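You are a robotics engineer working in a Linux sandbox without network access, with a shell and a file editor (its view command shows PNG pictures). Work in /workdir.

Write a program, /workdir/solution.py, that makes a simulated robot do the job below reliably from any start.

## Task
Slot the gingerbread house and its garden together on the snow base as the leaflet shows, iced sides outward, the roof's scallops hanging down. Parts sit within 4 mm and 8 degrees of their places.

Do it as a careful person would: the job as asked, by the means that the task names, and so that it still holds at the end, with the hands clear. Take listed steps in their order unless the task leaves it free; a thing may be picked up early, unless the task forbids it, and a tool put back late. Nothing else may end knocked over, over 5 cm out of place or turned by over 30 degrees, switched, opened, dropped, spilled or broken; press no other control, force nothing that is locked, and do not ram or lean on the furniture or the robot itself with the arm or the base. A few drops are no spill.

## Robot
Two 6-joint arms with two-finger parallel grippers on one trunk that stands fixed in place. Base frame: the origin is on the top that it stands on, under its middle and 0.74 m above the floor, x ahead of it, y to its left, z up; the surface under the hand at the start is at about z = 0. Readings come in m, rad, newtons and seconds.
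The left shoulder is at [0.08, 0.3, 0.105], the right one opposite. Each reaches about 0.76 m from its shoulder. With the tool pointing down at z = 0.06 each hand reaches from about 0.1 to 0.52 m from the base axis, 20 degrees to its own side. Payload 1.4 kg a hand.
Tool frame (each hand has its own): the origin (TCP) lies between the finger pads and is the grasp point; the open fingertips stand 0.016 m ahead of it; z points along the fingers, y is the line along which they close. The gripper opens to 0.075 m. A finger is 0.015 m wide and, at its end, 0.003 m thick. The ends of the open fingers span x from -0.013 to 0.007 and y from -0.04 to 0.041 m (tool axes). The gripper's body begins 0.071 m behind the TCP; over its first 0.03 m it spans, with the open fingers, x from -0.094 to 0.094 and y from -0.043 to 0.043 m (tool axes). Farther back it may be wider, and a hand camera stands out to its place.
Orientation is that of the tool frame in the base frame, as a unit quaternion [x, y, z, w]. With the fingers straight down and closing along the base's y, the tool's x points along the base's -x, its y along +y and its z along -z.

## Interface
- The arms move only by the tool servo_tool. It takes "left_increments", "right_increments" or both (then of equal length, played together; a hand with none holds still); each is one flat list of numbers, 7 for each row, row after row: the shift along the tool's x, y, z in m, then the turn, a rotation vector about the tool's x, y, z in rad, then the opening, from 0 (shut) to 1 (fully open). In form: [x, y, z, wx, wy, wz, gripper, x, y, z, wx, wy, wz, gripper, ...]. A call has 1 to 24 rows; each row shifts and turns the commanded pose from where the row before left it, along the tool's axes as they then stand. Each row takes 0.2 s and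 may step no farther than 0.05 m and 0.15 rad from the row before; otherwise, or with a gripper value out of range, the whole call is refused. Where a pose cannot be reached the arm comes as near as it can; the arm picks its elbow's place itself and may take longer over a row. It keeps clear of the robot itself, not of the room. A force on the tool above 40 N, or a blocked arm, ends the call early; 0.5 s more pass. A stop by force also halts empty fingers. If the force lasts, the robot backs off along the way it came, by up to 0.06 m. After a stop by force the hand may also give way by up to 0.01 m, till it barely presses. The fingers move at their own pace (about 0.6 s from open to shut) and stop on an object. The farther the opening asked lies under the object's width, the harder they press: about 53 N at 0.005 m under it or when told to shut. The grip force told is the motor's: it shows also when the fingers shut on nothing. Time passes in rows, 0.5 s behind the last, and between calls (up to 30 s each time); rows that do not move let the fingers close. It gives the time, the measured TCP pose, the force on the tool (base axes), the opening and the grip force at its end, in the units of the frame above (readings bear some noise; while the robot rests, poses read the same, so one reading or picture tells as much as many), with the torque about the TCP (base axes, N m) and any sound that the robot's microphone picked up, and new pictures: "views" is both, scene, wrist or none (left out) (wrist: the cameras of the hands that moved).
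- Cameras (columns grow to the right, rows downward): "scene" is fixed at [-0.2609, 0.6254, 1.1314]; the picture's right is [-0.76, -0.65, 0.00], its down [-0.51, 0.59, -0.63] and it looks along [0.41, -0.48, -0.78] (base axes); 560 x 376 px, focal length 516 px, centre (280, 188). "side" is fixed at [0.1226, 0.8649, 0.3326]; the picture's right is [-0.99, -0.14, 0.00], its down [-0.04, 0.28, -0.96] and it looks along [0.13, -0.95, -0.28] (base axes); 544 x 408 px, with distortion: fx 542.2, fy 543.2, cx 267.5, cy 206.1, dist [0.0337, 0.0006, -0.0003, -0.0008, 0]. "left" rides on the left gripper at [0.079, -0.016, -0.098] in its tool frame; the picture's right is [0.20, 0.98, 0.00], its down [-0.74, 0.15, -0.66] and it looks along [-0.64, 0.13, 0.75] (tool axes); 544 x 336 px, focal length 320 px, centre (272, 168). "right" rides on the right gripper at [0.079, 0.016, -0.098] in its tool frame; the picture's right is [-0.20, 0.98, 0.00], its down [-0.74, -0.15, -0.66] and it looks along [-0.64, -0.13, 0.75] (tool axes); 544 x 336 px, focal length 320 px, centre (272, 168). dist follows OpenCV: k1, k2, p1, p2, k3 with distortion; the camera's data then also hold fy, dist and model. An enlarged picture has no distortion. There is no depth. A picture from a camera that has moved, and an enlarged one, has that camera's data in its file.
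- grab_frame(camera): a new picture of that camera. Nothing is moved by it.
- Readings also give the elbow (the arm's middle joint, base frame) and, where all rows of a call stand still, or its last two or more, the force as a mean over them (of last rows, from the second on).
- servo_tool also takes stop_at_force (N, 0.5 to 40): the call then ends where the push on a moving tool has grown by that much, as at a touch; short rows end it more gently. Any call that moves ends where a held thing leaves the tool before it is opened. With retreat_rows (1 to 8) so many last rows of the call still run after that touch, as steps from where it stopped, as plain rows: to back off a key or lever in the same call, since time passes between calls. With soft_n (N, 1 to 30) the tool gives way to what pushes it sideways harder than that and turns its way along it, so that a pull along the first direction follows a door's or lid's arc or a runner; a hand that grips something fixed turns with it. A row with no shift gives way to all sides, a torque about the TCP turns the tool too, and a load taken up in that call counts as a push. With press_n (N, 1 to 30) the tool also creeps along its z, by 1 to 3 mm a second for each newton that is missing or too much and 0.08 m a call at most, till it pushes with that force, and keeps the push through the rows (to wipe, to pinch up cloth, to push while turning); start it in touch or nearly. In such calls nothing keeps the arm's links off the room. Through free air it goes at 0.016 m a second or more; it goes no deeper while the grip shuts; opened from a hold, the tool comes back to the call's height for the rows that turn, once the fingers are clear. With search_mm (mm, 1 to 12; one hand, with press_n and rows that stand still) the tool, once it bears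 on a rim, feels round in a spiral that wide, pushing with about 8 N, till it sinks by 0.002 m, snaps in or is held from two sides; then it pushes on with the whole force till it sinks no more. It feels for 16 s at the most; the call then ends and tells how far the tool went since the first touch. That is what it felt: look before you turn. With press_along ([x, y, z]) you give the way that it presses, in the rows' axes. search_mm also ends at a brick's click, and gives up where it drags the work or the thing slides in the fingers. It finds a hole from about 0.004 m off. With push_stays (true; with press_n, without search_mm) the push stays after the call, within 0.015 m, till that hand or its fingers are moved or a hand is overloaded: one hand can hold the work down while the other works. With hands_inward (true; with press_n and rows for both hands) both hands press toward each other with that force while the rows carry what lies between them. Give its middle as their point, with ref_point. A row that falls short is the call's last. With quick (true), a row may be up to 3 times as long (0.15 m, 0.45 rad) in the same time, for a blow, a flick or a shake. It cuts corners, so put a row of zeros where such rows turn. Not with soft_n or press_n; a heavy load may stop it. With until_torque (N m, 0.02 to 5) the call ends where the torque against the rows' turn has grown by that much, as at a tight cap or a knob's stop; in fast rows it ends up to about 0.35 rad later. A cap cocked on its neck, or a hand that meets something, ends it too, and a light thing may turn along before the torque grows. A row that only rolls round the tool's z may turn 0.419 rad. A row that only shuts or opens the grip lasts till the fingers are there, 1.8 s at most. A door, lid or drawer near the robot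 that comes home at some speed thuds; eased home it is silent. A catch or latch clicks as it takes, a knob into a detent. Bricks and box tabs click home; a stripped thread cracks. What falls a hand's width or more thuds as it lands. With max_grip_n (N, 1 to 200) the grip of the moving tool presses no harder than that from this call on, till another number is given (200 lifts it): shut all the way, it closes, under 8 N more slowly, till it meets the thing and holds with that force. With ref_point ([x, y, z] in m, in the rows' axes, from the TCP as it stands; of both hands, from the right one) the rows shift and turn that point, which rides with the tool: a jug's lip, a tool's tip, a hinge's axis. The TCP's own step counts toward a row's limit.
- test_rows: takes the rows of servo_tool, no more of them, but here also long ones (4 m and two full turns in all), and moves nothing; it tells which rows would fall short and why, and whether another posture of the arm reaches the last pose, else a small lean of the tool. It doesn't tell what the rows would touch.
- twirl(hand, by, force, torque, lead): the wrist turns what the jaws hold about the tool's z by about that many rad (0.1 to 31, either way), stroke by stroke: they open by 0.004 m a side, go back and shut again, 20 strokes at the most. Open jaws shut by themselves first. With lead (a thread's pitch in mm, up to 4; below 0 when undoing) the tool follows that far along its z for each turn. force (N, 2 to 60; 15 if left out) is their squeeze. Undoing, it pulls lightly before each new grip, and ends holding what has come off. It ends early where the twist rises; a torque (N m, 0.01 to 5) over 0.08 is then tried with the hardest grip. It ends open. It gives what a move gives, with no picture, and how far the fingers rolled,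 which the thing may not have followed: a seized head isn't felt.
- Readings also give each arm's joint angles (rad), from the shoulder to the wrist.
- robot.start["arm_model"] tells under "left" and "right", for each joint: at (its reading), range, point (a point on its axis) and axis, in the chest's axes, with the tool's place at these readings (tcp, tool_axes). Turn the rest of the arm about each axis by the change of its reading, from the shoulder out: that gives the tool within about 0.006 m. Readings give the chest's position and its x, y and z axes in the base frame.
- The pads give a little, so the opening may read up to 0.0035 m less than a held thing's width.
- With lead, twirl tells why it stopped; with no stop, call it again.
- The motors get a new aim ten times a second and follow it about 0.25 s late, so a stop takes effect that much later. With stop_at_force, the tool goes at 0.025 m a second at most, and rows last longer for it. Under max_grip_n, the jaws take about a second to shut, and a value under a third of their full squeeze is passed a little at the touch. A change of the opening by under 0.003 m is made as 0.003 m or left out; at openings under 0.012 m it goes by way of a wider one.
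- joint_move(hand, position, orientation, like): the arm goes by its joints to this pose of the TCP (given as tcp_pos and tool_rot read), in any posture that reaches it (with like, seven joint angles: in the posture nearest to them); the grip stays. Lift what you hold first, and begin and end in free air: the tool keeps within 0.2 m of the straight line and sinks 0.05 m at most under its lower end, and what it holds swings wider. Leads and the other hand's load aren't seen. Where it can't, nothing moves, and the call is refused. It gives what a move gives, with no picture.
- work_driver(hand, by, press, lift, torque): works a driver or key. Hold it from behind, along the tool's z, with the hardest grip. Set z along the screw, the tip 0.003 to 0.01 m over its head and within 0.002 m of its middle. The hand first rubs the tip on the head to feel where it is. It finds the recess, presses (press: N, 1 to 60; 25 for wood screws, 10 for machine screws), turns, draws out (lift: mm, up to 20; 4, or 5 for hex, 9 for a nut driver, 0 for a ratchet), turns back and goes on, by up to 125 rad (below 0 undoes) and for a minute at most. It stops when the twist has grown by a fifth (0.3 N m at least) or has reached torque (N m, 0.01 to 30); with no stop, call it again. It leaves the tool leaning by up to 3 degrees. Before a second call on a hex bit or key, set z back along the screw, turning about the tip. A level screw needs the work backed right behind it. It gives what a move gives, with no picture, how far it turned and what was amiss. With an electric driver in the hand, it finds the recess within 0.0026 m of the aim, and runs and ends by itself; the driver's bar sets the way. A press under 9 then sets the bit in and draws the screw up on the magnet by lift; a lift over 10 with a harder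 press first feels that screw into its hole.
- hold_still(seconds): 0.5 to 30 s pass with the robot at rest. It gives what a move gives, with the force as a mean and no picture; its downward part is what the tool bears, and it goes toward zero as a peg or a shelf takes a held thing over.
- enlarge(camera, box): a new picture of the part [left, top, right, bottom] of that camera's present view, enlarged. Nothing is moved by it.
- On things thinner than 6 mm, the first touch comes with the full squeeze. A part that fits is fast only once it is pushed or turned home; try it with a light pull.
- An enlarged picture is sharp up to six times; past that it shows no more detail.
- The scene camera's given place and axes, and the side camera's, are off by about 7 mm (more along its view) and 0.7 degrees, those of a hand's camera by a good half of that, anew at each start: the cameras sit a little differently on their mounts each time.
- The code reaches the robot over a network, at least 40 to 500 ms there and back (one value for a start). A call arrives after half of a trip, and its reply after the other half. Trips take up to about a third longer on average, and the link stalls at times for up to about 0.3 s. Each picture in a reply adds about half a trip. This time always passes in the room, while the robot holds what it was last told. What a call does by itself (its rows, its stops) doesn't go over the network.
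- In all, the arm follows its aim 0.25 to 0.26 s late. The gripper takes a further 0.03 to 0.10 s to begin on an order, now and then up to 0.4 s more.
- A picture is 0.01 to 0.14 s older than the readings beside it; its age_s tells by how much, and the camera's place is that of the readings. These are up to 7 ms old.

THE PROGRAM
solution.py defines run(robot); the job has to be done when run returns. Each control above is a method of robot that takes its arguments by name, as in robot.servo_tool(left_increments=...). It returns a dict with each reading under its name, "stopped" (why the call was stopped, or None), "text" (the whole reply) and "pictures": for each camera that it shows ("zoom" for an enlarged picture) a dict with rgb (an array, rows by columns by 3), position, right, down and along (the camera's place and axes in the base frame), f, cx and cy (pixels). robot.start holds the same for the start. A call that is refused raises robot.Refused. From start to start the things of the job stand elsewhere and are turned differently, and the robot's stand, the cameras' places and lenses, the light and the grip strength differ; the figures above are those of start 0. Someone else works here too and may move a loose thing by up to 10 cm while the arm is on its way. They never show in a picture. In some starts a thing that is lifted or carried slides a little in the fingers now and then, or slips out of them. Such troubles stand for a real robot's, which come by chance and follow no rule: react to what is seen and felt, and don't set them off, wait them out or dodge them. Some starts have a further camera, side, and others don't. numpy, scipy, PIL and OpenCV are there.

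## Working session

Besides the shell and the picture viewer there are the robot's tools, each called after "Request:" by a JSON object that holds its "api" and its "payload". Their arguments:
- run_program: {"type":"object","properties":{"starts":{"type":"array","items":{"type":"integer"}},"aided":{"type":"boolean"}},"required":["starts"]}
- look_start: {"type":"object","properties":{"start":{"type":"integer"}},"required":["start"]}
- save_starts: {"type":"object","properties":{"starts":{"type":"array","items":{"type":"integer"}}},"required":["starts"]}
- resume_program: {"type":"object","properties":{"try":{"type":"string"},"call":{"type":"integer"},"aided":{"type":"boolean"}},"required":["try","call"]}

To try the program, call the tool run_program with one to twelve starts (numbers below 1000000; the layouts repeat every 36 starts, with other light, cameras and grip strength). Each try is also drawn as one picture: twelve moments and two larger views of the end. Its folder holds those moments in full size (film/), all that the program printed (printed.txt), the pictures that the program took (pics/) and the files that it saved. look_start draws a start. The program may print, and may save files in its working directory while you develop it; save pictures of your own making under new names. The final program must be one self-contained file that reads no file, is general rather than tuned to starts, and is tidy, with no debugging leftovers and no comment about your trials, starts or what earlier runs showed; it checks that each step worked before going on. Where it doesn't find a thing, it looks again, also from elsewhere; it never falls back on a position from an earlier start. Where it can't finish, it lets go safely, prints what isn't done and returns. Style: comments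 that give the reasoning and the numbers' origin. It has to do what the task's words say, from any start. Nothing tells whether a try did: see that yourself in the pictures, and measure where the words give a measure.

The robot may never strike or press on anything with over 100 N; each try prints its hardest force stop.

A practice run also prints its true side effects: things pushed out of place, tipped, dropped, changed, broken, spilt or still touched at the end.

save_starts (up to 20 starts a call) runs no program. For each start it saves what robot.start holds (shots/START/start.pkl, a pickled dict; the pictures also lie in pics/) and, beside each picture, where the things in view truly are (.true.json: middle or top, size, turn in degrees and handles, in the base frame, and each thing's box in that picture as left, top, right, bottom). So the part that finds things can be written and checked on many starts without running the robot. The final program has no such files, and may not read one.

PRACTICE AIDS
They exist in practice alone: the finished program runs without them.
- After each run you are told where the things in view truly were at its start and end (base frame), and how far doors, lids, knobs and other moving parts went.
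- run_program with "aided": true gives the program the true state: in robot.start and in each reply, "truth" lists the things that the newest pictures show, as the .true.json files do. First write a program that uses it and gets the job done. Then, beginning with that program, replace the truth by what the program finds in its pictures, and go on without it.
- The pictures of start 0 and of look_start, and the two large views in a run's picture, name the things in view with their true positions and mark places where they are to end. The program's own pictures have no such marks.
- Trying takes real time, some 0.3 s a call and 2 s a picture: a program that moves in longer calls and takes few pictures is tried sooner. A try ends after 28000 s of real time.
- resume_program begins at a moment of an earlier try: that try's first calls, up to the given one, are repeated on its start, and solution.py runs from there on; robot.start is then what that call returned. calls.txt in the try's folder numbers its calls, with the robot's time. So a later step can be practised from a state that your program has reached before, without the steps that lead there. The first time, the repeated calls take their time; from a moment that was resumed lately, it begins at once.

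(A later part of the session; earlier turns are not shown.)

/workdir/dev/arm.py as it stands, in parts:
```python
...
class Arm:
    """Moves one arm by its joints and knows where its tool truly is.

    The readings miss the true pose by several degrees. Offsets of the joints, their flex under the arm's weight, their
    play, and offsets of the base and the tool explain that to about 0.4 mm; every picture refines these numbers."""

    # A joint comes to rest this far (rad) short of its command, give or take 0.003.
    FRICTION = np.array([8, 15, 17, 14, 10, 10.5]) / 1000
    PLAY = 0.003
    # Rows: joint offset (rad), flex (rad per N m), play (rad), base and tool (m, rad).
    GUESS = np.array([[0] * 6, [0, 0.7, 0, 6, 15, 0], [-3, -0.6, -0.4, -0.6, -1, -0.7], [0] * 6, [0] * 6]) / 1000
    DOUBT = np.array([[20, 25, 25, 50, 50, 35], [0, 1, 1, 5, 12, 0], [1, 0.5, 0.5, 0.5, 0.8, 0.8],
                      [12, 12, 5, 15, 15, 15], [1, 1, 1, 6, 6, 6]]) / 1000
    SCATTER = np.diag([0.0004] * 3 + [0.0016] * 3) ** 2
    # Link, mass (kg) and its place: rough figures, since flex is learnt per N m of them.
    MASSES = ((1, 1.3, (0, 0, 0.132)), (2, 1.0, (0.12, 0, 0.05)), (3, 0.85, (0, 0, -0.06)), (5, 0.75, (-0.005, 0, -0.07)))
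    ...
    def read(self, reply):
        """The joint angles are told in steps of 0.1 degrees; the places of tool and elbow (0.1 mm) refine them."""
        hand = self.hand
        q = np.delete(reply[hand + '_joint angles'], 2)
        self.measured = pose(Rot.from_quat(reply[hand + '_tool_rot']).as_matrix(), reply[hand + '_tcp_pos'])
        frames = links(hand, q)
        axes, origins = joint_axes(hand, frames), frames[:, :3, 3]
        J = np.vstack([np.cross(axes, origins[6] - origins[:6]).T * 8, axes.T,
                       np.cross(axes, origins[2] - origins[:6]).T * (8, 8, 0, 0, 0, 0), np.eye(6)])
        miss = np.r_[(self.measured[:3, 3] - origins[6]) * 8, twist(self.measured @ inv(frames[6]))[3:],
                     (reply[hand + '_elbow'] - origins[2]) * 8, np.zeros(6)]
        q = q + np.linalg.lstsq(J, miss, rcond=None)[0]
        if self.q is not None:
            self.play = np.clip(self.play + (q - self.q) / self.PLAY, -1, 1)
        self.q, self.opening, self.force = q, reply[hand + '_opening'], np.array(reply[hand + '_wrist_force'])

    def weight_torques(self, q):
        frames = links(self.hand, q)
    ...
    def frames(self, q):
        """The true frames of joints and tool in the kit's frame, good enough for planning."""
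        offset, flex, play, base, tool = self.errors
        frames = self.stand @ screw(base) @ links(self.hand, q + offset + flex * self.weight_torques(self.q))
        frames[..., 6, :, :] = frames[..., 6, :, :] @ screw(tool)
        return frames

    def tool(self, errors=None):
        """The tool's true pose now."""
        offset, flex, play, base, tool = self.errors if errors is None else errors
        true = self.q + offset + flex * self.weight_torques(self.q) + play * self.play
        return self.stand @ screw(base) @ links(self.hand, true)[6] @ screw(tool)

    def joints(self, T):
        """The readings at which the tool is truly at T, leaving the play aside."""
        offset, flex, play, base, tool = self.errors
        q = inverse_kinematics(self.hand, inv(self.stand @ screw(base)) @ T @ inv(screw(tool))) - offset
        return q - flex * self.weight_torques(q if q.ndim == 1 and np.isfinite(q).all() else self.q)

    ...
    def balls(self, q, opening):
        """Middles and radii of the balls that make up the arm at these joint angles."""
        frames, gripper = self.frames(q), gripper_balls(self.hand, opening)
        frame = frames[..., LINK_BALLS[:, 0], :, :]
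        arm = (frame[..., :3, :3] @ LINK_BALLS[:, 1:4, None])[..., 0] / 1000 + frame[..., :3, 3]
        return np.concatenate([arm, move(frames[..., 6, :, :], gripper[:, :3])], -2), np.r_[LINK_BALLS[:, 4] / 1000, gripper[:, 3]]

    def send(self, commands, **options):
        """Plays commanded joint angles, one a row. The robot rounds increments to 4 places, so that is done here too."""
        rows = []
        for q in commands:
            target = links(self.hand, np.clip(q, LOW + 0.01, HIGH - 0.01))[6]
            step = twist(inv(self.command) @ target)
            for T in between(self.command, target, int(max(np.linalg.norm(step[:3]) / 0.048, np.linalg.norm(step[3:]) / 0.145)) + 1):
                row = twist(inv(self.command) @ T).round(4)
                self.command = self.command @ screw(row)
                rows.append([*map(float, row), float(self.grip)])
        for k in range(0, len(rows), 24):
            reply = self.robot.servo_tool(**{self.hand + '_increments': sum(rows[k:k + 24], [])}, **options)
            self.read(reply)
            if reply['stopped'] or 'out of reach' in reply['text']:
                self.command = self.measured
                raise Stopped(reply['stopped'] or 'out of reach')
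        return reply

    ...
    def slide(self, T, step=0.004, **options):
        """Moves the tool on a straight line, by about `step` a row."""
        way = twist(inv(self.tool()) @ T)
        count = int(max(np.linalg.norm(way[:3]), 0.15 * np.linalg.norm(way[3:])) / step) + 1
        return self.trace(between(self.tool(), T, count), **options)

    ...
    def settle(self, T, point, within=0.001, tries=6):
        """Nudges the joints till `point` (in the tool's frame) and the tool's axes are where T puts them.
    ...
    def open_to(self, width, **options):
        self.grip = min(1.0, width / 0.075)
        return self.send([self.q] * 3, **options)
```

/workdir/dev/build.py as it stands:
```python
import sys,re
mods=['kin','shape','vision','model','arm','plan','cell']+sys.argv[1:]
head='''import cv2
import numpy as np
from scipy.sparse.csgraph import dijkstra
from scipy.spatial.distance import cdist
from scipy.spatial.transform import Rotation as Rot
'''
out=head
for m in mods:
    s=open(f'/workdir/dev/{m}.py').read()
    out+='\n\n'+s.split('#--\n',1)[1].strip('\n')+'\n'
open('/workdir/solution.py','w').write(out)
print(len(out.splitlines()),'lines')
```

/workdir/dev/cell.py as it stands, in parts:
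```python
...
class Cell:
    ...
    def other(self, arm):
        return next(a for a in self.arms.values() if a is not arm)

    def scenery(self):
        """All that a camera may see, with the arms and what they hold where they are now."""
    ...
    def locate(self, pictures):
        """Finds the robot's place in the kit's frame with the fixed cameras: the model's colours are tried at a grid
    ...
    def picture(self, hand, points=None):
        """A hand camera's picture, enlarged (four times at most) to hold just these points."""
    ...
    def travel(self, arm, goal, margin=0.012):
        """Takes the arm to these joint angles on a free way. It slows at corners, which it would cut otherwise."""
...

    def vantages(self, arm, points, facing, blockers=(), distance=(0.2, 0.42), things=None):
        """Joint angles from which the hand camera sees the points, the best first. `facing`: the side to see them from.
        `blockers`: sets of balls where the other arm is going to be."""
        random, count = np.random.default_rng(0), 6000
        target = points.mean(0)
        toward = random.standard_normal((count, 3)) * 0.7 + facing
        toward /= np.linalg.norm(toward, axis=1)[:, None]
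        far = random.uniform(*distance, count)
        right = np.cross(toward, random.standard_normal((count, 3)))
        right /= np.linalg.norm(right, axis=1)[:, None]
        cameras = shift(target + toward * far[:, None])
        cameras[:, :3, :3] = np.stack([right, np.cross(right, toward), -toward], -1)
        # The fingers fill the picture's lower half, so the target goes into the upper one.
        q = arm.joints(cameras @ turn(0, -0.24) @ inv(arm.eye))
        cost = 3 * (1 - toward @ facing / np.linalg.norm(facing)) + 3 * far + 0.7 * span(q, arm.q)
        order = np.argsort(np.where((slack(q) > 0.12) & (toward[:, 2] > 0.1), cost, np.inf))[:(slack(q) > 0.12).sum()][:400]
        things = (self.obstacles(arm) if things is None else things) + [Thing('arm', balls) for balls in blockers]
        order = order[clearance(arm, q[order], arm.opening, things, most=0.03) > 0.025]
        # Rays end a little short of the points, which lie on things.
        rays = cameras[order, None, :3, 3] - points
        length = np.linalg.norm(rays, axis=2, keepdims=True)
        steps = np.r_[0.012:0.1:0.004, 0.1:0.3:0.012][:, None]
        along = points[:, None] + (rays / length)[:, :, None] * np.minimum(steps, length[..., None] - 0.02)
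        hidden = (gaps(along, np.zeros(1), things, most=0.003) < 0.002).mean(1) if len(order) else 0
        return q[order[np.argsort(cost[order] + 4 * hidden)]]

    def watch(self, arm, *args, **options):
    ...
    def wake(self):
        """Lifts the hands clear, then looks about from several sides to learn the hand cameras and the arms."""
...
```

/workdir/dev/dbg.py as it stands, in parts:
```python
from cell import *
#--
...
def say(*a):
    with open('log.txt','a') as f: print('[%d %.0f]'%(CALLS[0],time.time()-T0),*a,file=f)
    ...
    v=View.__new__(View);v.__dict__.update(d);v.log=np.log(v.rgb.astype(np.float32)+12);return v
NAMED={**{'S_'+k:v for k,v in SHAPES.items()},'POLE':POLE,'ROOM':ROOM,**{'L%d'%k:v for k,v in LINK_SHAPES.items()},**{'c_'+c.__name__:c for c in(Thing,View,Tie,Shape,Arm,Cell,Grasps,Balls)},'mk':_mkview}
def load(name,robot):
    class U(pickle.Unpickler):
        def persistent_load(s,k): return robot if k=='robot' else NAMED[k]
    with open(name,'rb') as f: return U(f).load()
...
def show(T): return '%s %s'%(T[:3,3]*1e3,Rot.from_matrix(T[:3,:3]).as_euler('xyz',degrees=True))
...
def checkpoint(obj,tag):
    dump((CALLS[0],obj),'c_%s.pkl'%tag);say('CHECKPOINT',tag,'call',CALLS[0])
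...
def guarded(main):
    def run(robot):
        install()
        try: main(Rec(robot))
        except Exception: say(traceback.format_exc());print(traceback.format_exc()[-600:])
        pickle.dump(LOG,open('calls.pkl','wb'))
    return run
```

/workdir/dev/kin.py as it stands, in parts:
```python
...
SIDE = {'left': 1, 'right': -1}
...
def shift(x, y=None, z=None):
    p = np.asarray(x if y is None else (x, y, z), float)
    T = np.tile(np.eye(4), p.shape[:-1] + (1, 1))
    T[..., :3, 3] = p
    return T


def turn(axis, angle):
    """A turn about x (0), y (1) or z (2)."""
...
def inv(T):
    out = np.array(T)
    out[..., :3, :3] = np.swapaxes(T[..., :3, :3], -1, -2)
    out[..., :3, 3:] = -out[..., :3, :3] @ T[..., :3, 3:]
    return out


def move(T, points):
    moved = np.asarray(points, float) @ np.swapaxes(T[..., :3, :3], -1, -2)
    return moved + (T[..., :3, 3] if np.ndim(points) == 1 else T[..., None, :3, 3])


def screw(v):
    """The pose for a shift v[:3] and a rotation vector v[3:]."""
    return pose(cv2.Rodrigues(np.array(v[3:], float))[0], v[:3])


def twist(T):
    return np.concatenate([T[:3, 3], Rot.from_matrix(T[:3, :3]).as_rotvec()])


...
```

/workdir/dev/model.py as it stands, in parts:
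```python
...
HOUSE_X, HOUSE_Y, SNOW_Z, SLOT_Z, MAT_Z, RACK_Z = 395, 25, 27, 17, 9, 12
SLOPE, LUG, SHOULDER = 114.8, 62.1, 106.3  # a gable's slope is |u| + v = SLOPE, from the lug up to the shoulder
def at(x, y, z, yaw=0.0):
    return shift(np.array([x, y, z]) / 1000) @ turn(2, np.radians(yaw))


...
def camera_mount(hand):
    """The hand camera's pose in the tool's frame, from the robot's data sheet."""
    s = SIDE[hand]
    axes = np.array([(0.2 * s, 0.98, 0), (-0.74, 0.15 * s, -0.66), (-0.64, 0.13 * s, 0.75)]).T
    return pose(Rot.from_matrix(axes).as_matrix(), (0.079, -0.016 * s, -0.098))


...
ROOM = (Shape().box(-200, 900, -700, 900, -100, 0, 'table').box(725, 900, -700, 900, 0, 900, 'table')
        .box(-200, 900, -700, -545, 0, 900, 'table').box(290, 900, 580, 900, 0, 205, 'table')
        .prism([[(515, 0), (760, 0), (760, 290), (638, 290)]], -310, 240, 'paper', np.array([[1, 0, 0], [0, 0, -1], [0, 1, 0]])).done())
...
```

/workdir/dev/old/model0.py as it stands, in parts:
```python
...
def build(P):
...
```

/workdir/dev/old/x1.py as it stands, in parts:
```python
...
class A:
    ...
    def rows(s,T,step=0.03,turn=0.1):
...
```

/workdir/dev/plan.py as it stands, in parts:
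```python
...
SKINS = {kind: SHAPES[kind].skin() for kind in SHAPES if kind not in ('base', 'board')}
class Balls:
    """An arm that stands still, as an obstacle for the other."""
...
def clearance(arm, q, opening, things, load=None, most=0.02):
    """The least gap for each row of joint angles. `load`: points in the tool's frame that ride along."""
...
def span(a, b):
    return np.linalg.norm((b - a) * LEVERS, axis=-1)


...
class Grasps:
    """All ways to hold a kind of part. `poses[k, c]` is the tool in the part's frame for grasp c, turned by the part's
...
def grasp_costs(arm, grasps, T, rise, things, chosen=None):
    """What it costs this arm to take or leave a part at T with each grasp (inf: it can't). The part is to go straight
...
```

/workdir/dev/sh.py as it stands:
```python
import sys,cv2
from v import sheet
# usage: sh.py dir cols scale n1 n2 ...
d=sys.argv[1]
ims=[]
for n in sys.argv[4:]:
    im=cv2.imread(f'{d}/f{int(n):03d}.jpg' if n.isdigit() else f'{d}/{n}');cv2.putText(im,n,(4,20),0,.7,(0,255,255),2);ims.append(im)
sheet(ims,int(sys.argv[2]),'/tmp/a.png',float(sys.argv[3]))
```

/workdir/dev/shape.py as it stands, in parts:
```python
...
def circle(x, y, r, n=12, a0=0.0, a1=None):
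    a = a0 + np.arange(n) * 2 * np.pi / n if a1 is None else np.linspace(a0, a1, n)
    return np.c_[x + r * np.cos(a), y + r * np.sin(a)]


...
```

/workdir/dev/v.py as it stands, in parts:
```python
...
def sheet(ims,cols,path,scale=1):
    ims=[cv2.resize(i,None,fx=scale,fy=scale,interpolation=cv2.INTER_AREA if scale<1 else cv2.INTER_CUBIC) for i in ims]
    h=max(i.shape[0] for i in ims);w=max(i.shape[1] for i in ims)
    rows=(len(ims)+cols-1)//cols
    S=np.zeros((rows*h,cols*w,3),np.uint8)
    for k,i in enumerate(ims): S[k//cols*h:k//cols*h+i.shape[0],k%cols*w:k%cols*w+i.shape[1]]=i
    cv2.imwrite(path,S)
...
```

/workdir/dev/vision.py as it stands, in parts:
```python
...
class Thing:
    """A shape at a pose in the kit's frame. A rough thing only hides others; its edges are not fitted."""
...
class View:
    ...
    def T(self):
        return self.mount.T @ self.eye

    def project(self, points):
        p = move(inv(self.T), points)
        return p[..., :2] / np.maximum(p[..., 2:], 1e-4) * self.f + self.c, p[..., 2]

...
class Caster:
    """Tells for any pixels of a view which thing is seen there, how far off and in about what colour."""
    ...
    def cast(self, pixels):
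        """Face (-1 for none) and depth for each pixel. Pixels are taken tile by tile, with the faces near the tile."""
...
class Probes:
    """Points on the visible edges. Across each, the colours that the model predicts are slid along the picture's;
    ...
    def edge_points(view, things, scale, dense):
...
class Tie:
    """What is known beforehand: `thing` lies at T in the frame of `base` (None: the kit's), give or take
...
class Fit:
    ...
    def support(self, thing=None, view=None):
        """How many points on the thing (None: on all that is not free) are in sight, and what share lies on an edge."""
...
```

```bash
cd /workdir/dev; python3 - <<'E'
s=open('arm.py').read()
s=s.replace('''        return self.send([self.q] * 3, **options)''','''        return self.send([self.q] * 3, **options)

    def pinch(self, width):
        """Closes on a part with about 6 N and returns the force; the full squeeze would break gingerbread.
        The fingers act as a spring of 5 N a mm. They go by whole mm from where they are (by 2 mm at the narrow end), and
        squeeze fully if they stall short of what is asked. So a second row eases the order, too little to move them."""
        start, wanted = self.opening * 1000, width * 1000 - 1.15
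        if wanted < 12:
            aim = 2 * start + 2 * round(wanted / 2 - start)
            asked = (aim + 0.5, min(aim + 1.35, wanted + 1.45))
        else:
            aim = start + round(wanted - start)
            asked = (aim, aim + 1.3)
        self.grip = asked[1] / 75
        # A row that stands still would wait for the fingers.
        self.play_rows([[0, 0, step, 0, 0, 0, mm / 75] for step, mm in zip((0.0002, -0.0002), asked)])
        return self.squeeze''')
s=s.replace('''                rows.append([*map(float, row), float(self.grip)])
        for k in range(0, len(rows), 24):
            reply = self.robot.servo_tool(**{self.hand + '_increments': sum(rows[k:k + 24], [])}, **options)''','''                rows.append([*row, self.grip])
        return self.play_rows(rows, **options)

    def play_rows(self, rows, **options):
        for k in range(0, len(rows), 24):
            reply = self.robot.servo_tool(**{self.hand + '_increments': np.ravel(rows[k:k + 24]).tolist()}, **options)''')
s=s.replace('''np.array(reply[hand + '_wrist_force'])
''','''np.array(reply[hand + '_wrist_force'])
        self.squeeze = reply[hand + '_finger_force']
''')
s=s.replace("np.array([8, 15, 17, 14, 10, 10.5])","np.array([7.5, 20, 14, 13, 11, 11])")
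open('arm.py','w').write(s)
E
cat > job.py <<'E'
from cell import *
#--
class Place:
    """Where a part is to go. `entries`: heights above it at which the part has to find a slot, the first first.
    `anchors`: points in the part's frame (mm) and the places of the parts that take them."""

    def __init__(self, name, kind, T, entries, anchors=()):
        self.name, self.kind, self.T, self.anchors = name, kind, T, anchors
        self.entries = np.array(entries) / 1000
        self.rise = max(self.entries, default=0) + 0.014
        self.part = None

    def goal(self):
        """The place, shifted and turned about the upright to where the parts that carry it truly stand."""
        if not self.anchors:
            return self.T
        drawn = move(self.T, np.array([point for point, place in self.anchors]) / 1000)
        true = np.array([move(place.part.T @ inv(place.T), p) for p, (_, place) in zip(drawn, self.anchors)])
        a, b = ((p - p.mean(0)) @ (1, 1j, 0) for p in (drawn, true))
        return shift(true.mean(0)) @ turn(2, np.angle(np.vdot(a, b))) @ shift(-drawn.mean(0)) @ self.T


def leaflet():
    walls = [Place(f'{name} wall', 'wall', at(HOUSE_X, HOUSE_Y + 45 * s, SLOT_Z, -90 * s), [10]) for name, s in SIDE.items()]
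    gables = [Place(f'{kind} gable', kind, at(HOUSE_X + 52 * s, HOUSE_Y, SNOW_Z, 90 + 90 * s), [60, 30],
                    [((0, -45 * s, 35), walls[0]), ((0, 45 * s, 35), walls[1])]) for kind, s in (('window', 1), ('door', -1))]
    slope = shift(-LUG / 1000, 0, (SLOPE - LUG) / 1000) @ turn(1, np.pi / 4) @ shift(-0.0035, 0, 0)
    roofs = [Place(f'{name} roof', 'roof', at(HOUSE_X, HOUSE_Y, SNOW_Z, -90 * s) @ slope, [],
                   [((0, 52 * s, 0), gables[0]), ((0, -52 * s, 0), gables[1])]) for name, s in SIDE.items()]
    top = SNOW_Z + SHOULDER
    ridge = Place('ridge', 'ridge', at(HOUSE_X, HOUSE_Y, top), [11.7], [((52, 0, 10), gables[0]), ((-52, 0, 10), gables[1])])
    sweets = [Place(name, name.split()[-1], at(HOUSE_X + x, HOUSE_Y, top + 8), [6], [((d, 0, 0), ridge) for d in (-9, 9)])
              for name, x in (('back gumdrop', 31), ('front gumdrop', -31), ('chimney', 0))]
    garden = [Place(name, name.split()[-1], at(x, HOUSE_Y + y, SLOT_Z), [10])
              for name, x, y in (('left stick', 302, 26), ('right stick', 302, -26), ('tree', 288, 72), ('man', 288, -72),
                                 ('left fence', 238, 60), ('right fence', 238, -60))]
    return walls + gables + roofs + [ridge] + sweets + garden


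GRASPS = {kind: Grasps(kind) for kind in SKINS}
STANDING = [0.001, 0.002, 0.0003, 0.005, 0.03, 0.012]


class Builder(Cell):
    def survey(self):
        for arm in self.arms.values():
            s = SIDE[arm.hand]
            for y, facing in ((0.25 * s, (-0.6, 0, 1)), (0.2 * s, (0, 0.7 * s, 1)), (0.025, (0, s, 0.9)), (0.025, (-0.7, 0.3 * s, 1)), (0.25 * s, (0.2, -0.4 * s, 1))):
                self.watch(arm, move(shift(0.35, y, 0.03), [(-0.05, 0, 0), (0.05, 0, 0)]), np.array([facing]), distance=(0.27, 0.4))
                self.fit([self.picture(arm.hand)])
            self.park(arm)

    def park(self, arm):
        home = np.array([0, -0.45, 1.95, 1.1, np.pi / 2, 0])
        if span(arm.q, home) > 0.03:
            self.travel(arm, home, 0.02)

    def options(self, part, place, goal, things):
        """For each arm the costs of taking the part and of leaving it at its place, by symmetry and grasp."""
        grasps = GRASPS[part.name]
        for arm in self.arms.values():
            take = grasp_costs(arm, grasps, part.T, 0.025, things)
            leave = grasp_costs(arm, grasps, goal, place.rise, things, np.isfinite(take).any(0))
            yield arm, take, leave

    def fixed(self, *spared):
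        return self.kit + [part for part in self.parts if part not in spared] + [self.stand, Thing('room', ROOM)]

    def direct(self, part, place):
        grasps, best = GRASPS[part.name], (np.inf,)
        for arm, take, leave in self.options(part, place, place.goal(), self.fixed(part)):
            total = take.min(0) + leave.min(0) + grasps.cost
            c = total.argmin()
            if total[c] < best[0]:
                best = (total[c], arm, c, take[:, c].argmin(), leave[:, c].argmin())
        return best

    def see(self, arm, part, spread=STANDING):
        fit = self.fit([self.picture(arm.hand)], [Tie(part, None, part.T, spread)])
        return fit.support(part)

    def take(self, arm, part, c, k):
        grasps = GRASPS[part.name]
        grasp, back = grasps.poses[k, c], shift(0, 0, -grasps.depth[c] - 0.026)
        self.park(self.other(arm))
        arm.open_to(grasps.opening[c])
        self.travel(arm, arm.joints(part.T @ grasp @ back))
        self.see(arm, part)
        arm.settle(part.T @ grasp @ back, np.zeros(3), 0.002, 3)
        arm.slide(part.T @ grasp)
        self.see(arm, part)
        arm.settle(part.T @ grasp, np.zeros(3), 0.0012)
        while arm.pinch(grasps.width[c]) < 4.5:
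            arm.open_to(grasps.opening[c])
        # The pads centre the part and turn it flat between them.
        off = twist(inv(arm.tool()) @ part.T @ grasp) * (1, 0, 1, 0, 1, 0)
        arm.held, arm.seat = part, screw(off) @ inv(grasp)
        arm.slide(shift(0, 0, 0.025) @ arm.tool())
        self.fit([self.picture(arm.hand)])
E
python3 - <<'E'
s=open('/workdir/dev/cell.py').read()
s=s.replace("def vantages(self, arm, points, facing,","def vantages(self, arm, points, facings,")
s=s.replace("`facing`: the side to see them from.","`facings`: good sides to see them from.")
s=s.replace("""        toward = random.standard_normal((count, 3)) * 0.7 + facing
""","""        facings = facings / np.linalg.norm(facings, axis=1)[:, None]
        toward = random.standard_normal((count, 3)) * 0.6 + random.choice(facings, count)
""")
s=s.replace("3 * (1 - toward @ facing / np.linalg.norm(facing))","3 * (1 - (toward @ facings.T).max(1))")
open('/workdir/dev/cell.py','w').write(s)
s=open('/workdir/dev/dbg.py').read()
s=s.replace("from cell import *","from job import *").replace("Grasps,Balls)","Grasps,Balls,Builder,Place)")
open('/workdir/dev/dbg.py','w').write(s)
s=open('/workdir/dev/build.py').read()
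s=s.replace("'cell']","'cell','job']")
open('/workdir/dev/build.py','w').write(s)
E
cat > off.py <<'E'
# offline helper: a fake robot from a saved start
from dbg import *
class FakeRobot: pass
def fake(s):
    r=FakeRobot();r.start=pickle.load(open(f'/workdir/shots/{s}/start.pkl','rb'))
    c=Builder(r);c.locate(r.start['pictures']);return c
E
cat > /tmp/t1.py <<'E'
import sys,time;sys.path.insert(0,'/workdir/dev')
t=time.time()
from off import *
print('import',time.time()-t,{k:g.poses.shape[:2] for k,g in GRASPS.items()})
for st in (0,3,38):
    c=fake(st)
    home = np.array([0, -0.45, 1.95, 1.1, np.pi / 2, 0])
    for a in c.arms.values(): print(show(a.frames(home)[6]),clearance(a,home[None],.075,c.fixed(),most=.1))
    for pl in leaflet():
        t=time.time()
        ps=[p for p in c.parts if p.name==pl.kind and not getattr(p,'done',0)]
        if not ps: continue
        rs=[(c.direct(p,pl),p) for p in ps];r,p=min(rs,key=lambda r:r[0][0])
        if np.isfinite(r[0]):
            G=GRASPS[p.name].poses[r[4],r[2]];T=pl.T@G
            print(pl.name,c.parts.index(p),'%.2f'%r[0],r[1].hand,'grasp',move(G,[0,0,.007])*1e3,'z',T[:3,2]*10,'x',T[:3,0]*10,'%.1fs'%(time.time()-t))
        else: print(pl.name,'NONE')
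        p.T=pl.T;p.done=1;pl.part=p
E
python3 /tmp/t1.py
```

```text
import 1.5854105949401855 {'wall': (1, 4342), 'door': (1, 4296), 'window': (1, 4296), 'roof': (1, 5707), 'tree': (1, 1076), 'man': (1, 1138), 'fence': (1, 1712), 'ridge': (2, 1206), 'stick': (24, 384), 'gumdrop': (24, 192), 'chimney': (4, 288)}
[291.2 305.8 190.1] [ 180.    30.7 -179.9] [0.1]
[ 292.  -294.3  190.1] [-180.    30.7 -179.9] [0.1]
left wall 1 0.08 left grasp [ 0.  0. 60.] z [ 2.6  0.  -9.7] x [-9.7 -0.  -2.6] 1.3s
right wall 0 0.20 left grasp [ 0.  0. 60.] z [ 5.  -0.  -8.7] x [-8.7 -0.  -5. ] 0.6s
window gable NONE
door gable 4 0.59 right grasp [ 0.  0. 96.] z [ 0.   5.  -8.7] x [-0.  -8.7 -5. ] 0.4s
left roof 2 7.97 right grasp [ 0. 36. 60.] z [ 8.7  3.5 -3.5] x [-5.   6.1 -6.1] 1.2s
right roof 3 2.14 left grasp [ 0.  0. 54.] z [ 2.6 -6.8 -6.8] x [-9.7 -1.8 -1.8] 0.6s
ridge 10 0.92 left grasp [-3.   0.   9.2] z [ 5.  -0.  -8.7] x [-8.7 -0.  -5. ] 0.2s
left stick 11 0.03 right grasp [ 0.2 -0.1 41. ] z [ 2.5 -0.7 -9.7] x [ 9.3 -2.5  2.6] 1.6s
right stick 12 0.03 right grasp [ 0.2 -0.1 41. ] z [ 2.5 -0.7 -9.7] x [ 9.3 -2.5  2.6] 0.9s
tree 6 0.13 right grasp [ 0.  0. 60.] z [ 0.   2.6 -9.7] x [-0.  -9.7 -2.6] 0.1s
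man 7 0.10 right grasp [ 0.  0. 60.] z [ 0.   2.6 -9.7] x [-0.  -9.7 -2.6] 0.2s
left fence 9 0.93 right grasp [ 0.  0. 24.] z [ 0.   2.6 -9.7] x [-0.  -9.7 -2.6] 0.4s
right fence 8 0.52 right grasp [ 0.  0. 24.] z [  0.   0. -10.] x [ -0. -10.  -0.] 0.2s
[296.1 247.1 190.1] [ 180.    30.7 -179.6] [0.1]
[ 300.  -353.   190.1] [-180.    30.7 -179.6] [0.1]
left wall 1 0.03 left grasp [ 0.  0. 54.] z [ 2.6  0.  -9.7] x [-9.7 -0.  -2.6] 1.2s
right wall 0 0.27 left grasp [ 0.  0. 60.] z [ 2.6 -0.  -9.7] x [-9.7 -0.  -2.6] 0.5s
window gable NONE
door gable 4 0.23 left grasp [ 0.  0. 90.] z [-0.  -7.1 -7.1] x [-0.   7.1 -7.1] 0.5s
left roof 2 2.34 left grasp [ 0. 24. 54.] z [ 7.1  5.  -5. ] x [-7.1  5.  -5. ] 1.3s
right roof 3 2.39 left grasp [ 0.  0. 54.] z [ 2.6 -6.8 -6.8] x [-9.7 -1.8 -1.8] 0.6s
ridge 10 0.92 left grasp [-3.   0.   9.2] z [ 5.   0.  -8.7] x [-8.7  0.  -5. ] 0.2s
left stick 11 0.16 right grasp [-2.5  0.  46.3] z [ 5.  -0.  -8.7] x [ 8.7 -0.   5. ] 1.6s
right stick 12 0.03 right grasp [ 0.2 -0.1 41. ] z [ 2.5 -0.7 -9.7] x [ 9.3 -2.5  2.6] 0.8s
tree 6 0.29 left grasp [ 0.  0. 48.] z [-0.  -2.6 -9.7] x [-0.   9.7 -2.6] 0.1s
man 7 0.10 right grasp [ 0.  0. 60.] z [ 0.   2.6 -9.7] x [-0.  -9.7 -2.6] 0.2s
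left fence 8 0.93 left grasp [ 0.  0. 24.] z [-0.  -2.6 -9.7] x [-0.   9.7 -2.6] 0.3s
right fence 9 0.52 right grasp [ 0.  0. 24.] z [  0.   0. -10.] x [ -0. -10.  -0.] 0.2s
[341.7 399.9 190. ] [180.   30.7 179.9] [0.1]
[ 341.1 -200.1  190. ] [-180.    30.7  179.9] [0.1]
left wall 0 0.03 right grasp [ 0.  0. 54.] z [ 2.6  0.  -9.7] x [-9.7 -0.  -2.6] 1.2s
right wall 1 0.15 left grasp [ 0.  0. 54.] z [ 5.  -0.  -8.7] x [-8.7 -0.  -5. ] 0.6s
window gable 5 2.19 right grasp [ 0. 18. 66.] z [ 0.   2.6 -9.7] x [0.  9.7 2.6] 0.2s
door gable 4 1.96 right grasp [ 0.  0. 60.] z [ 0.   2.6 -9.7] x [-0.  -9.7 -2.6] 0.4s
left roof 2 0.21 right grasp [ 0.  0. 54.] z [ 5.   6.1 -6.1] x [-8.7  3.5 -3.5] 1.4s
right roof 3 1.76 left grasp [ 0.  0. 54.] z [ 2.6 -6.8 -6.8] x [-9.7 -1.8 -1.8] 0.8s
ridge 10 4.02 left grasp [-60.3   0.    5. ] z [ 2.6 -0.  -9.7] x [ 9.7 -0.   2.6] 0.2s
left stick 11 0.03 right grasp [ 0.2 -0.1 41. ] z [ 2.5 -0.7 -9.7] x [ 9.3 -2.5  2.6] 1.7s
right stick 12 0.03 right grasp [ 0.2 -0.1 41. ] z [ 2.5 -0.7 -9.7] x [ 9.3 -2.5  2.6] 0.9s
tree 6 0.13 right grasp [ 0.  0. 60.] z [ 0.   2.6 -9.7] x [-0.  -9.7 -2.6] 0.1s
man 7 0.15 right grasp [ 0.  0. 60.] z [ 0.   2.6 -9.7] x [-0.  -9.7 -2.6] 0.2s
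left fence 9 0.52 right grasp [ 0.  0. 24.] z [  0.   0. -10.] x [ -0. -10.  -0.] 0.4s
right fence 8 0.52 right grasp [ 0.  0. 24.] z [  0.   0. -10.] x [ -0. -10.  -0.] 0.2s
```

```bash
cd /workdir/dev; python3 - <<'E'
s=open('job.py').read()
a=s.index("    def take(self")
s=s[:a]+'''    def take(self, arm, part, c, k):
        grasps = GRASPS[part.name]
        grasp, back = grasps.poses[k, c], shift(0, 0, -grasps.depth[c] - 0.026)
        self.park(self.other(arm))
        arm.open_to(grasps.opening[c])
        self.travel(arm, arm.joints(part.T @ grasp @ back))
        self.see(arm, part)
        arm.settle(part.T @ grasp @ back, np.zeros(3), 0.002, 3)
        arm.slide(part.T @ grasp)
        self.see(arm, part)
        arm.settle(part.T @ grasp, np.zeros(3), 0.0012)
        while arm.pinch(grasps.width[c]) < 4.5:
            arm.open_to(grasps.opening[c])
        # The pads centre the part and turn it flat between them.
        off = twist(inv(arm.tool()) @ part.T @ grasp) * (1, 0, 1, 0, 1, 0)
        arm.held, arm.seat = part, screw(off) @ inv(grasp)
        arm.slide(shift(0, 0, 0.025) @ arm.tool())
        self.fit([self.picture(arm.hand)])

    def bring(self, arm, place):
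        """Carries the held part over its place and brings the other hand's camera to watch from the side."""
        goal, skin = place.goal(), SKINS[arm.held.name]
        tool = goal @ inv(arm.seat)
        self.travel(arm, arm.joints(shift(0, 0, place.rise) @ tool))
        blockers = []
        for T in (tool, tool @ shift(0, 0, -0.05)):
            middles, radii = arm.balls(arm.joints(T), arm.opening)
            blockers.append(Balls(middles, radii))
        sight = goal[:3, 3] - (tool @ arm.eye)[:3, 3]
        aside = np.array([sight[1], -sight[0], 0]) / np.hypot(*sight[:2])
        foot = move(shift(0, 0, max(place.entries, default=0) + 0.004) @ goal, skin[skin[:, 2] < 0.001])
        self.watch(self.other(arm), foot[::len(foot) // 8 + 1], np.array([aside, -aside]) + (0, 0, 0.6), blockers)

    def look(self, arm, place, touching=False):
        ties = [Tie(p.part, None, p.part.T, STANDING) for p in {p for _, p in place.anchors}]
        self.scenery()
        points = np.vstack([move(T, SKINS[arm.held.name]) for T in (arm.held.T, place.goal())])
        views = [self.picture(hand, points) for hand in self.arms]
        return self.fit(views, ties, 0.001, arm if touching else None)
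'''
open('job.py','w').write(s)
E
cat > x.py <<'E'
from dbg import *
#--
def main(robot):
    b=Builder(robot);b.wake();b.survey();b.places=leaflet();checkpoint(b,'a')
    pl=b.places[0];p=b.parts[1]
    cost,arm,c,k,k2=b.direct(p,pl)
    b.take(arm,p,c,k);say('taken',arm.opening,arm.squeeze)
    b.bring(arm,pl);b.look(arm,pl)
    arm.slide(shift(0,0,.014)@pl.goal()@inv(arm.seat));b.look(arm,pl);b.look(arm,pl)
    checkpoint(b,'b')
run=guarded(main)
E
python3 build.py dbg x
```

```text
1469 lines
```

Request:
{"api": "run_program", "payload": {"starts": [4]}}

```text
start 4: the program ran to its end; ended at 96 s after 53 calls; force stops 0; side effects: gb wall1 is still touched; picture: runs/031_start4/film.png
truly, at the start (base frame, m): gingerbread side wall middle [0.24, 0.25, 0.047], turned -90.0 degrees; gingerbread side wall middle [0.31, 0.25, 0.047], turned -90.0 degrees; gingerbread door gable middle [0.4, -0.2, 0.071], turned -90.0 degrees; gingerbread window gable middle [0.475, -0.2, 0.071], turned -90.0 degrees; gingerbread roof panel middle [0.39, 0.25, 0.045], turned -90.0 degrees; gingerbread roof panel middle [0.465, 0.25, 0.045], turned -90.0 degrees; gingerbread ridge strip middle [0.3, 0.392, 0.026], turned -90.0 degrees; gingerbread chimney middle [0.276, -0.197, 0.027], turned 73.0 degrees; gumdrop middle [0.372, -0.219, 0.02], turned -154.0 degrees; peppermint stick middle [0.385, -0.345, 0.042], turned -90.0 degrees; gingerbread fence middle [0.24, -0.155, 0.03], turned -90.0 degrees; gumdrop middle [0.291, -0.29, 0.02], turned -116.0 degrees; peppermint stick middle [0.455, -0.345, 0.042], turned -90.0 degrees; gingerbread fence middle [0.24, -0.245, 0.03], turned -90.0 degrees; gingerbread fir tree middle [0.32, -0.155, 0.05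], turned -90.0 degrees; gingerbread man middle [0.32, -0.24, 0.047], turned -90.0 degrees
truly, at the end (base frame, m): gingerbread side wall middle [0.24, 0.25, 0.047], turned -90.0 degrees; gingerbread side wall middle [0.394, 0.072, 0.063], turned 180.0 degrees; gingerbread door gable middle [0.4, -0.2, 0.071], turned -90.0 degrees; gingerbread window gable middle [0.475, -0.2, 0.071], turned -90.0 degrees; gingerbread roof panel middle [0.39, 0.25, 0.045], turned -90.0 degrees; gingerbread roof panel middle [0.465, 0.25, 0.045], turned -90.0 degrees; gingerbread ridge strip middle [0.3, 0.392, 0.026], turned -90.0 degrees; gingerbread chimney middle [0.276, -0.197, 0.027], turned 73.0 degrees; gumdrop middle [0.372, -0.219, 0.02], turned -154.0 degrees; peppermint stick middle [0.385, -0.345, 0.042], turned -90.0 degrees; gingerbread fence middle [0.24, -0.155, 0.03], turned -90.0 degrees; gumdrop middle [0.291, -0.29, 0.02], turned -116.0 degrees; peppermint stick middle [0.455, -0.345, 0.042], turned -90.0 degrees; gingerbread fence middle [0.24, -0.245, 0.03], turned -90.0 degrees; gingerbread fir tree middle [0.32, -0.155, 0.05], turned -90.0 degrees; gingerbread man middle [0.32, -0.24, 0.047], turned -90.0 degrees
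```

```bash
cd /workdir; cat runs/031_start4/log.txt; python3 dev/sh.py runs/031_start4 1 1 15 16 17
```

```text
[4 7] fit 1 0.1s | left f320 252 0.84 d[  1.6   3.6  -0.8  37.3   6.2 -53.7]
[8 12] fit 2 0.1s | right f320 123 0.79 d[ -5.7   3.8  -9.9 -10.9 -54.2  29.9]
[10 15] fit 3 0.1s | left f320 495 0.88 d[ 1.3  1.1  0.7 -9.4  9.6 -6.2]
[12 21] fit 4 0.1s | left f320 480 0.86 d[ 0.7  0.2 -0.4  0.4  7.4 -0.8]
[14 24] fit 5 0.1s | left f320 481 0.72 d[ 1.8  1.6  0.1 -3.2  7.  -0.4]
[16 29] fit 6 0.2s | left f320 477 0.87 d[ 0.  -0.2  0.1  0.7  1.2 -0.7]
[18 33] fit 7 0.1s | left f320 481 0.76 d[-0.5  0.7  0.  -1.7 -0.1 -2.2]
[21 40] fit 8 0.1s | right f320 485 0.77 d[ 3.6  3.7  3.1 14.9 -7.  18. ]
[23 44] fit 9 0.2s | right f320 469 0.76 d[-0.7 -0.6 -0.8  4.2  7.1 -7.1]
[25 48] fit 10 0.2s | right f320 477 0.84 d[-0.5 -0.7  0.5  0.3  2.4  2.3]
[27 53] fit 11 0.1s | right f320 476 0.84 d[ 0.7  0.4  0.2  1.2 -1.   4.4]
[29 58] fit 12 0.1s | right f320 476 0.78 d[-0.1 -0.9  0.2  3.6 -0.6  2. ]
[30 61] CHECKPOINT a call 30
[33 68] fit 13 0.2s | left f320 476 0.73 d[ 0.3 -2.5 -0.4  4.1  1.8 -1.1]
      wall 159 0.71 at [310.4 249.9  12. ] [ 0.  -0.1 -0.1] sd [ 0.8  0.5  0.3  3.5 12.1  2.2]
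[36 72] fit 14 0.3s | left f320 461 0.69 d[ 0.4 -0.3 -0.1  2.8  2.1  1.9]
      wall 297 0.63 at [310.  250.4  11.8] [ 0.2  0.2 -0. ] sd [0.3 0.4 0.2 2.8 5.4 1.6]
[42 82] fit 15 0.2s | left f320 478 0.74 d[-0.   0.5  0.2 -0.3  1.1  0.9]
      wall 166 0.58 at [309.7 252.9  35.5] [ 1.2 -0.8 -1.2] sd [0.4 1.  0.6 8.7 6.2 3.4] seat d[ -0.8   0.1   1.   28.2 -17.1  -3. ]
[42 82] taken 0.0068 7.8
[48 108] fit 16 0.4s | left f320 483 0.93 d[-0.6  0.2  0.9 -2.9  2.2  3. ] | right f525 474 0.67 d[ 0.4  0.5 -0.1  1.3 -0.  -2.7]
      wall 567 0.68 at [391.9  75.4  38.8] [ -1.6   3.3 -89.9] sd [0.3 0.2 0.2 1.8 3.4 2.5] seat d[  0.8   0.1  -1.  -47.   19.    8. ]
[51 113] fit 17 0.4s | left f320 476 0.90 d[-0.8 -0.1  0.7  1.1  0.6 -0.3] | right f555 483 0.64 d[-0.2  0.1  0.4  2.5 -1.4 -2.4]
      wall 596 0.61 at [393.9  71.7  27. ] [ -0.3  -0.3 -90.2] sd [0.2 0.2 0.1 1.8 2.9 2.7] seat d[-0.1 -0.1  0.3 16.2 -9.1 -2.9]
[53 115] fit 18 0.4s | left f320 475 0.89 d[-0.8 -0.5  0.5  3.1 -1.6 -0.1] | right f555 482 0.65 d[-0.  -0.2  0.1  1.5 -1.  -1.8]
      wall 609 0.73 at [394.   69.2  27.4] [ -0.3  -2.  -90.1] sd [0.1 0.2 0.1 1.8 2.8 2.5] seat d[ 0.2 -0.2 -0.4 25.6  1.8 -7.7]
[53 115] CHECKPOINT b call 53
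```

View /tmp/a.png

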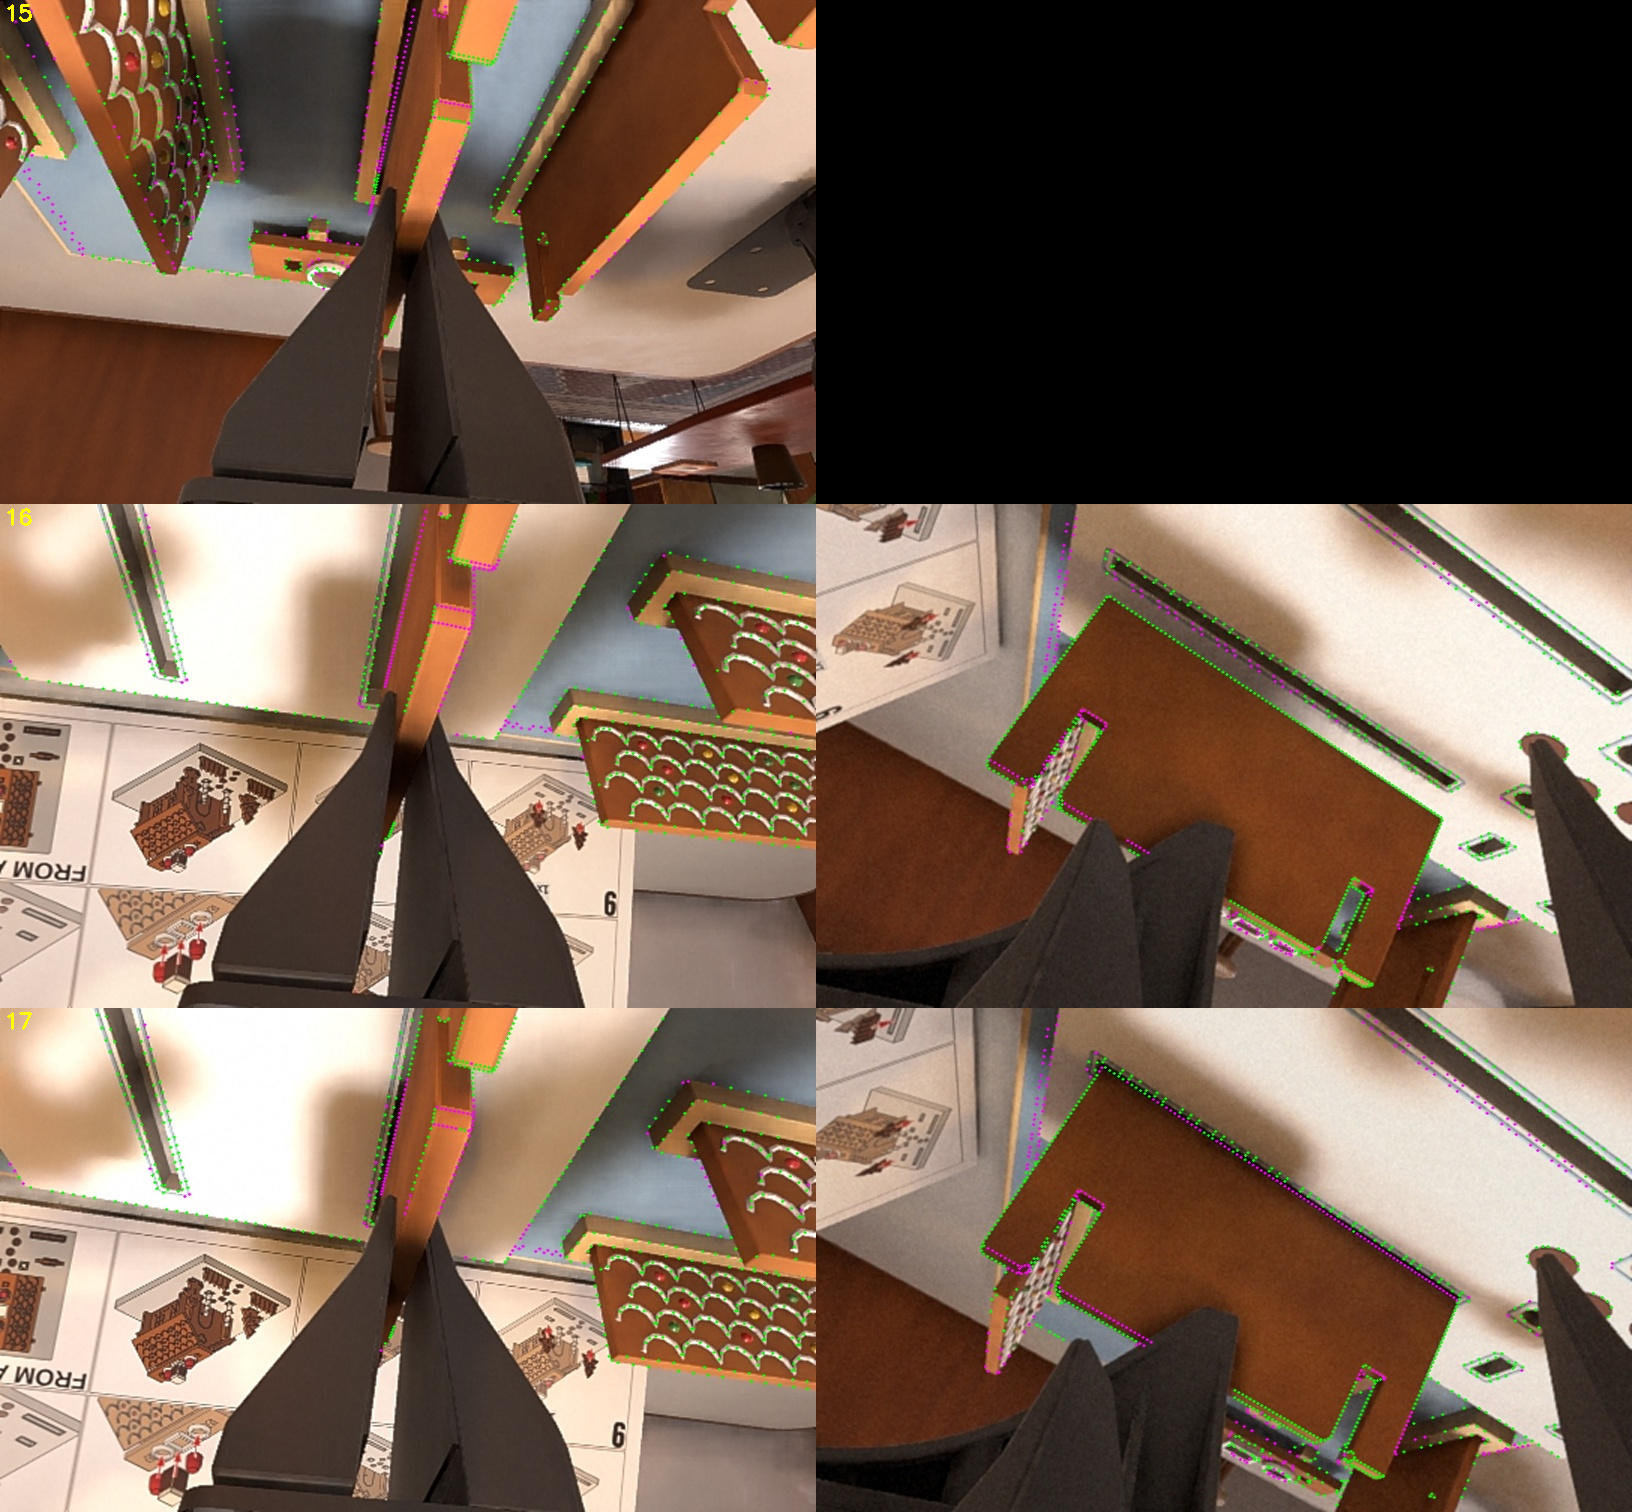

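```bash
cd /workdir/dev; cat >> off.py <<'E'
import dbg
from v import sheet
def refit(d,n):
    c,views,a,k=load(f'/workdir/runs/{d}/f{n:03d}.pkl',FakeRobot())
    return c,views,a,k
def wire(view,things,box,scale,only=None):
    """crop with thin model edges"""
    x0,y0,x1,y1=box
    im=cv2.resize(np.ascontiguousarray(view.rgb[y0:y1,x0:x1,::-1]),None,fx=scale,fy=scale,interpolation=cv2.INTER_CUBIC)
    pts,al,ow=Probes.edge_points(view,things,.35,[])
    px,z=view.project(pts);ok=(px>(x0,y0)).all(1)&(px<(x1,y1)).all(1)&(z>.02);px=px[ok];z=z[ok]
    dep=Caster(view,things).cast(px[:,None]+np.array([[.03,.02],[-.03,-.02],[.02,-.03],[-.02,.03]]))[1].max(1)
    for q in px[dep>z-.0012]: cv2.circle(im,tuple(np.rint(((q-(x0,y0)+.5)*scale-.5)*16).astype(int)),10,(0,255,0),-1,cv2.LINE_AA,4)
    return im
E
cat > /tmp/t2.py <<'E'
import sys,time;sys.path.insert(0,'/workdir/dev')
from off import *
c,views,a,k=refit('031_start4',16)
f=c.fit(views,*a,**k);th=f.scenes[0][1]
print(show(c.arms['left'].held.T),twist(c.arms['left'].seat@inv(c.arms['left'].seat)),show(c.arms['left'].eye),show(camera_mount('left')))
sheet([wire(views[0],th,(220,0,360,170),5),wire(views[1],th,(100,40,280,250),4),wire(views[1],th,(280,130,460,336),4)],3,'/tmp/a.png')
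E
python3 /tmp/t2.py
```

```text
[391.9  75.4  38.8] [ -1.6   3.3 -89.9] [-0. -0. -0.  0.  0.  0.] [ 76.6 -15.1 -93.3] [-41.1   0.2  78.5] [ 79. -16. -98.] [-41.1   0.   78.5]
```

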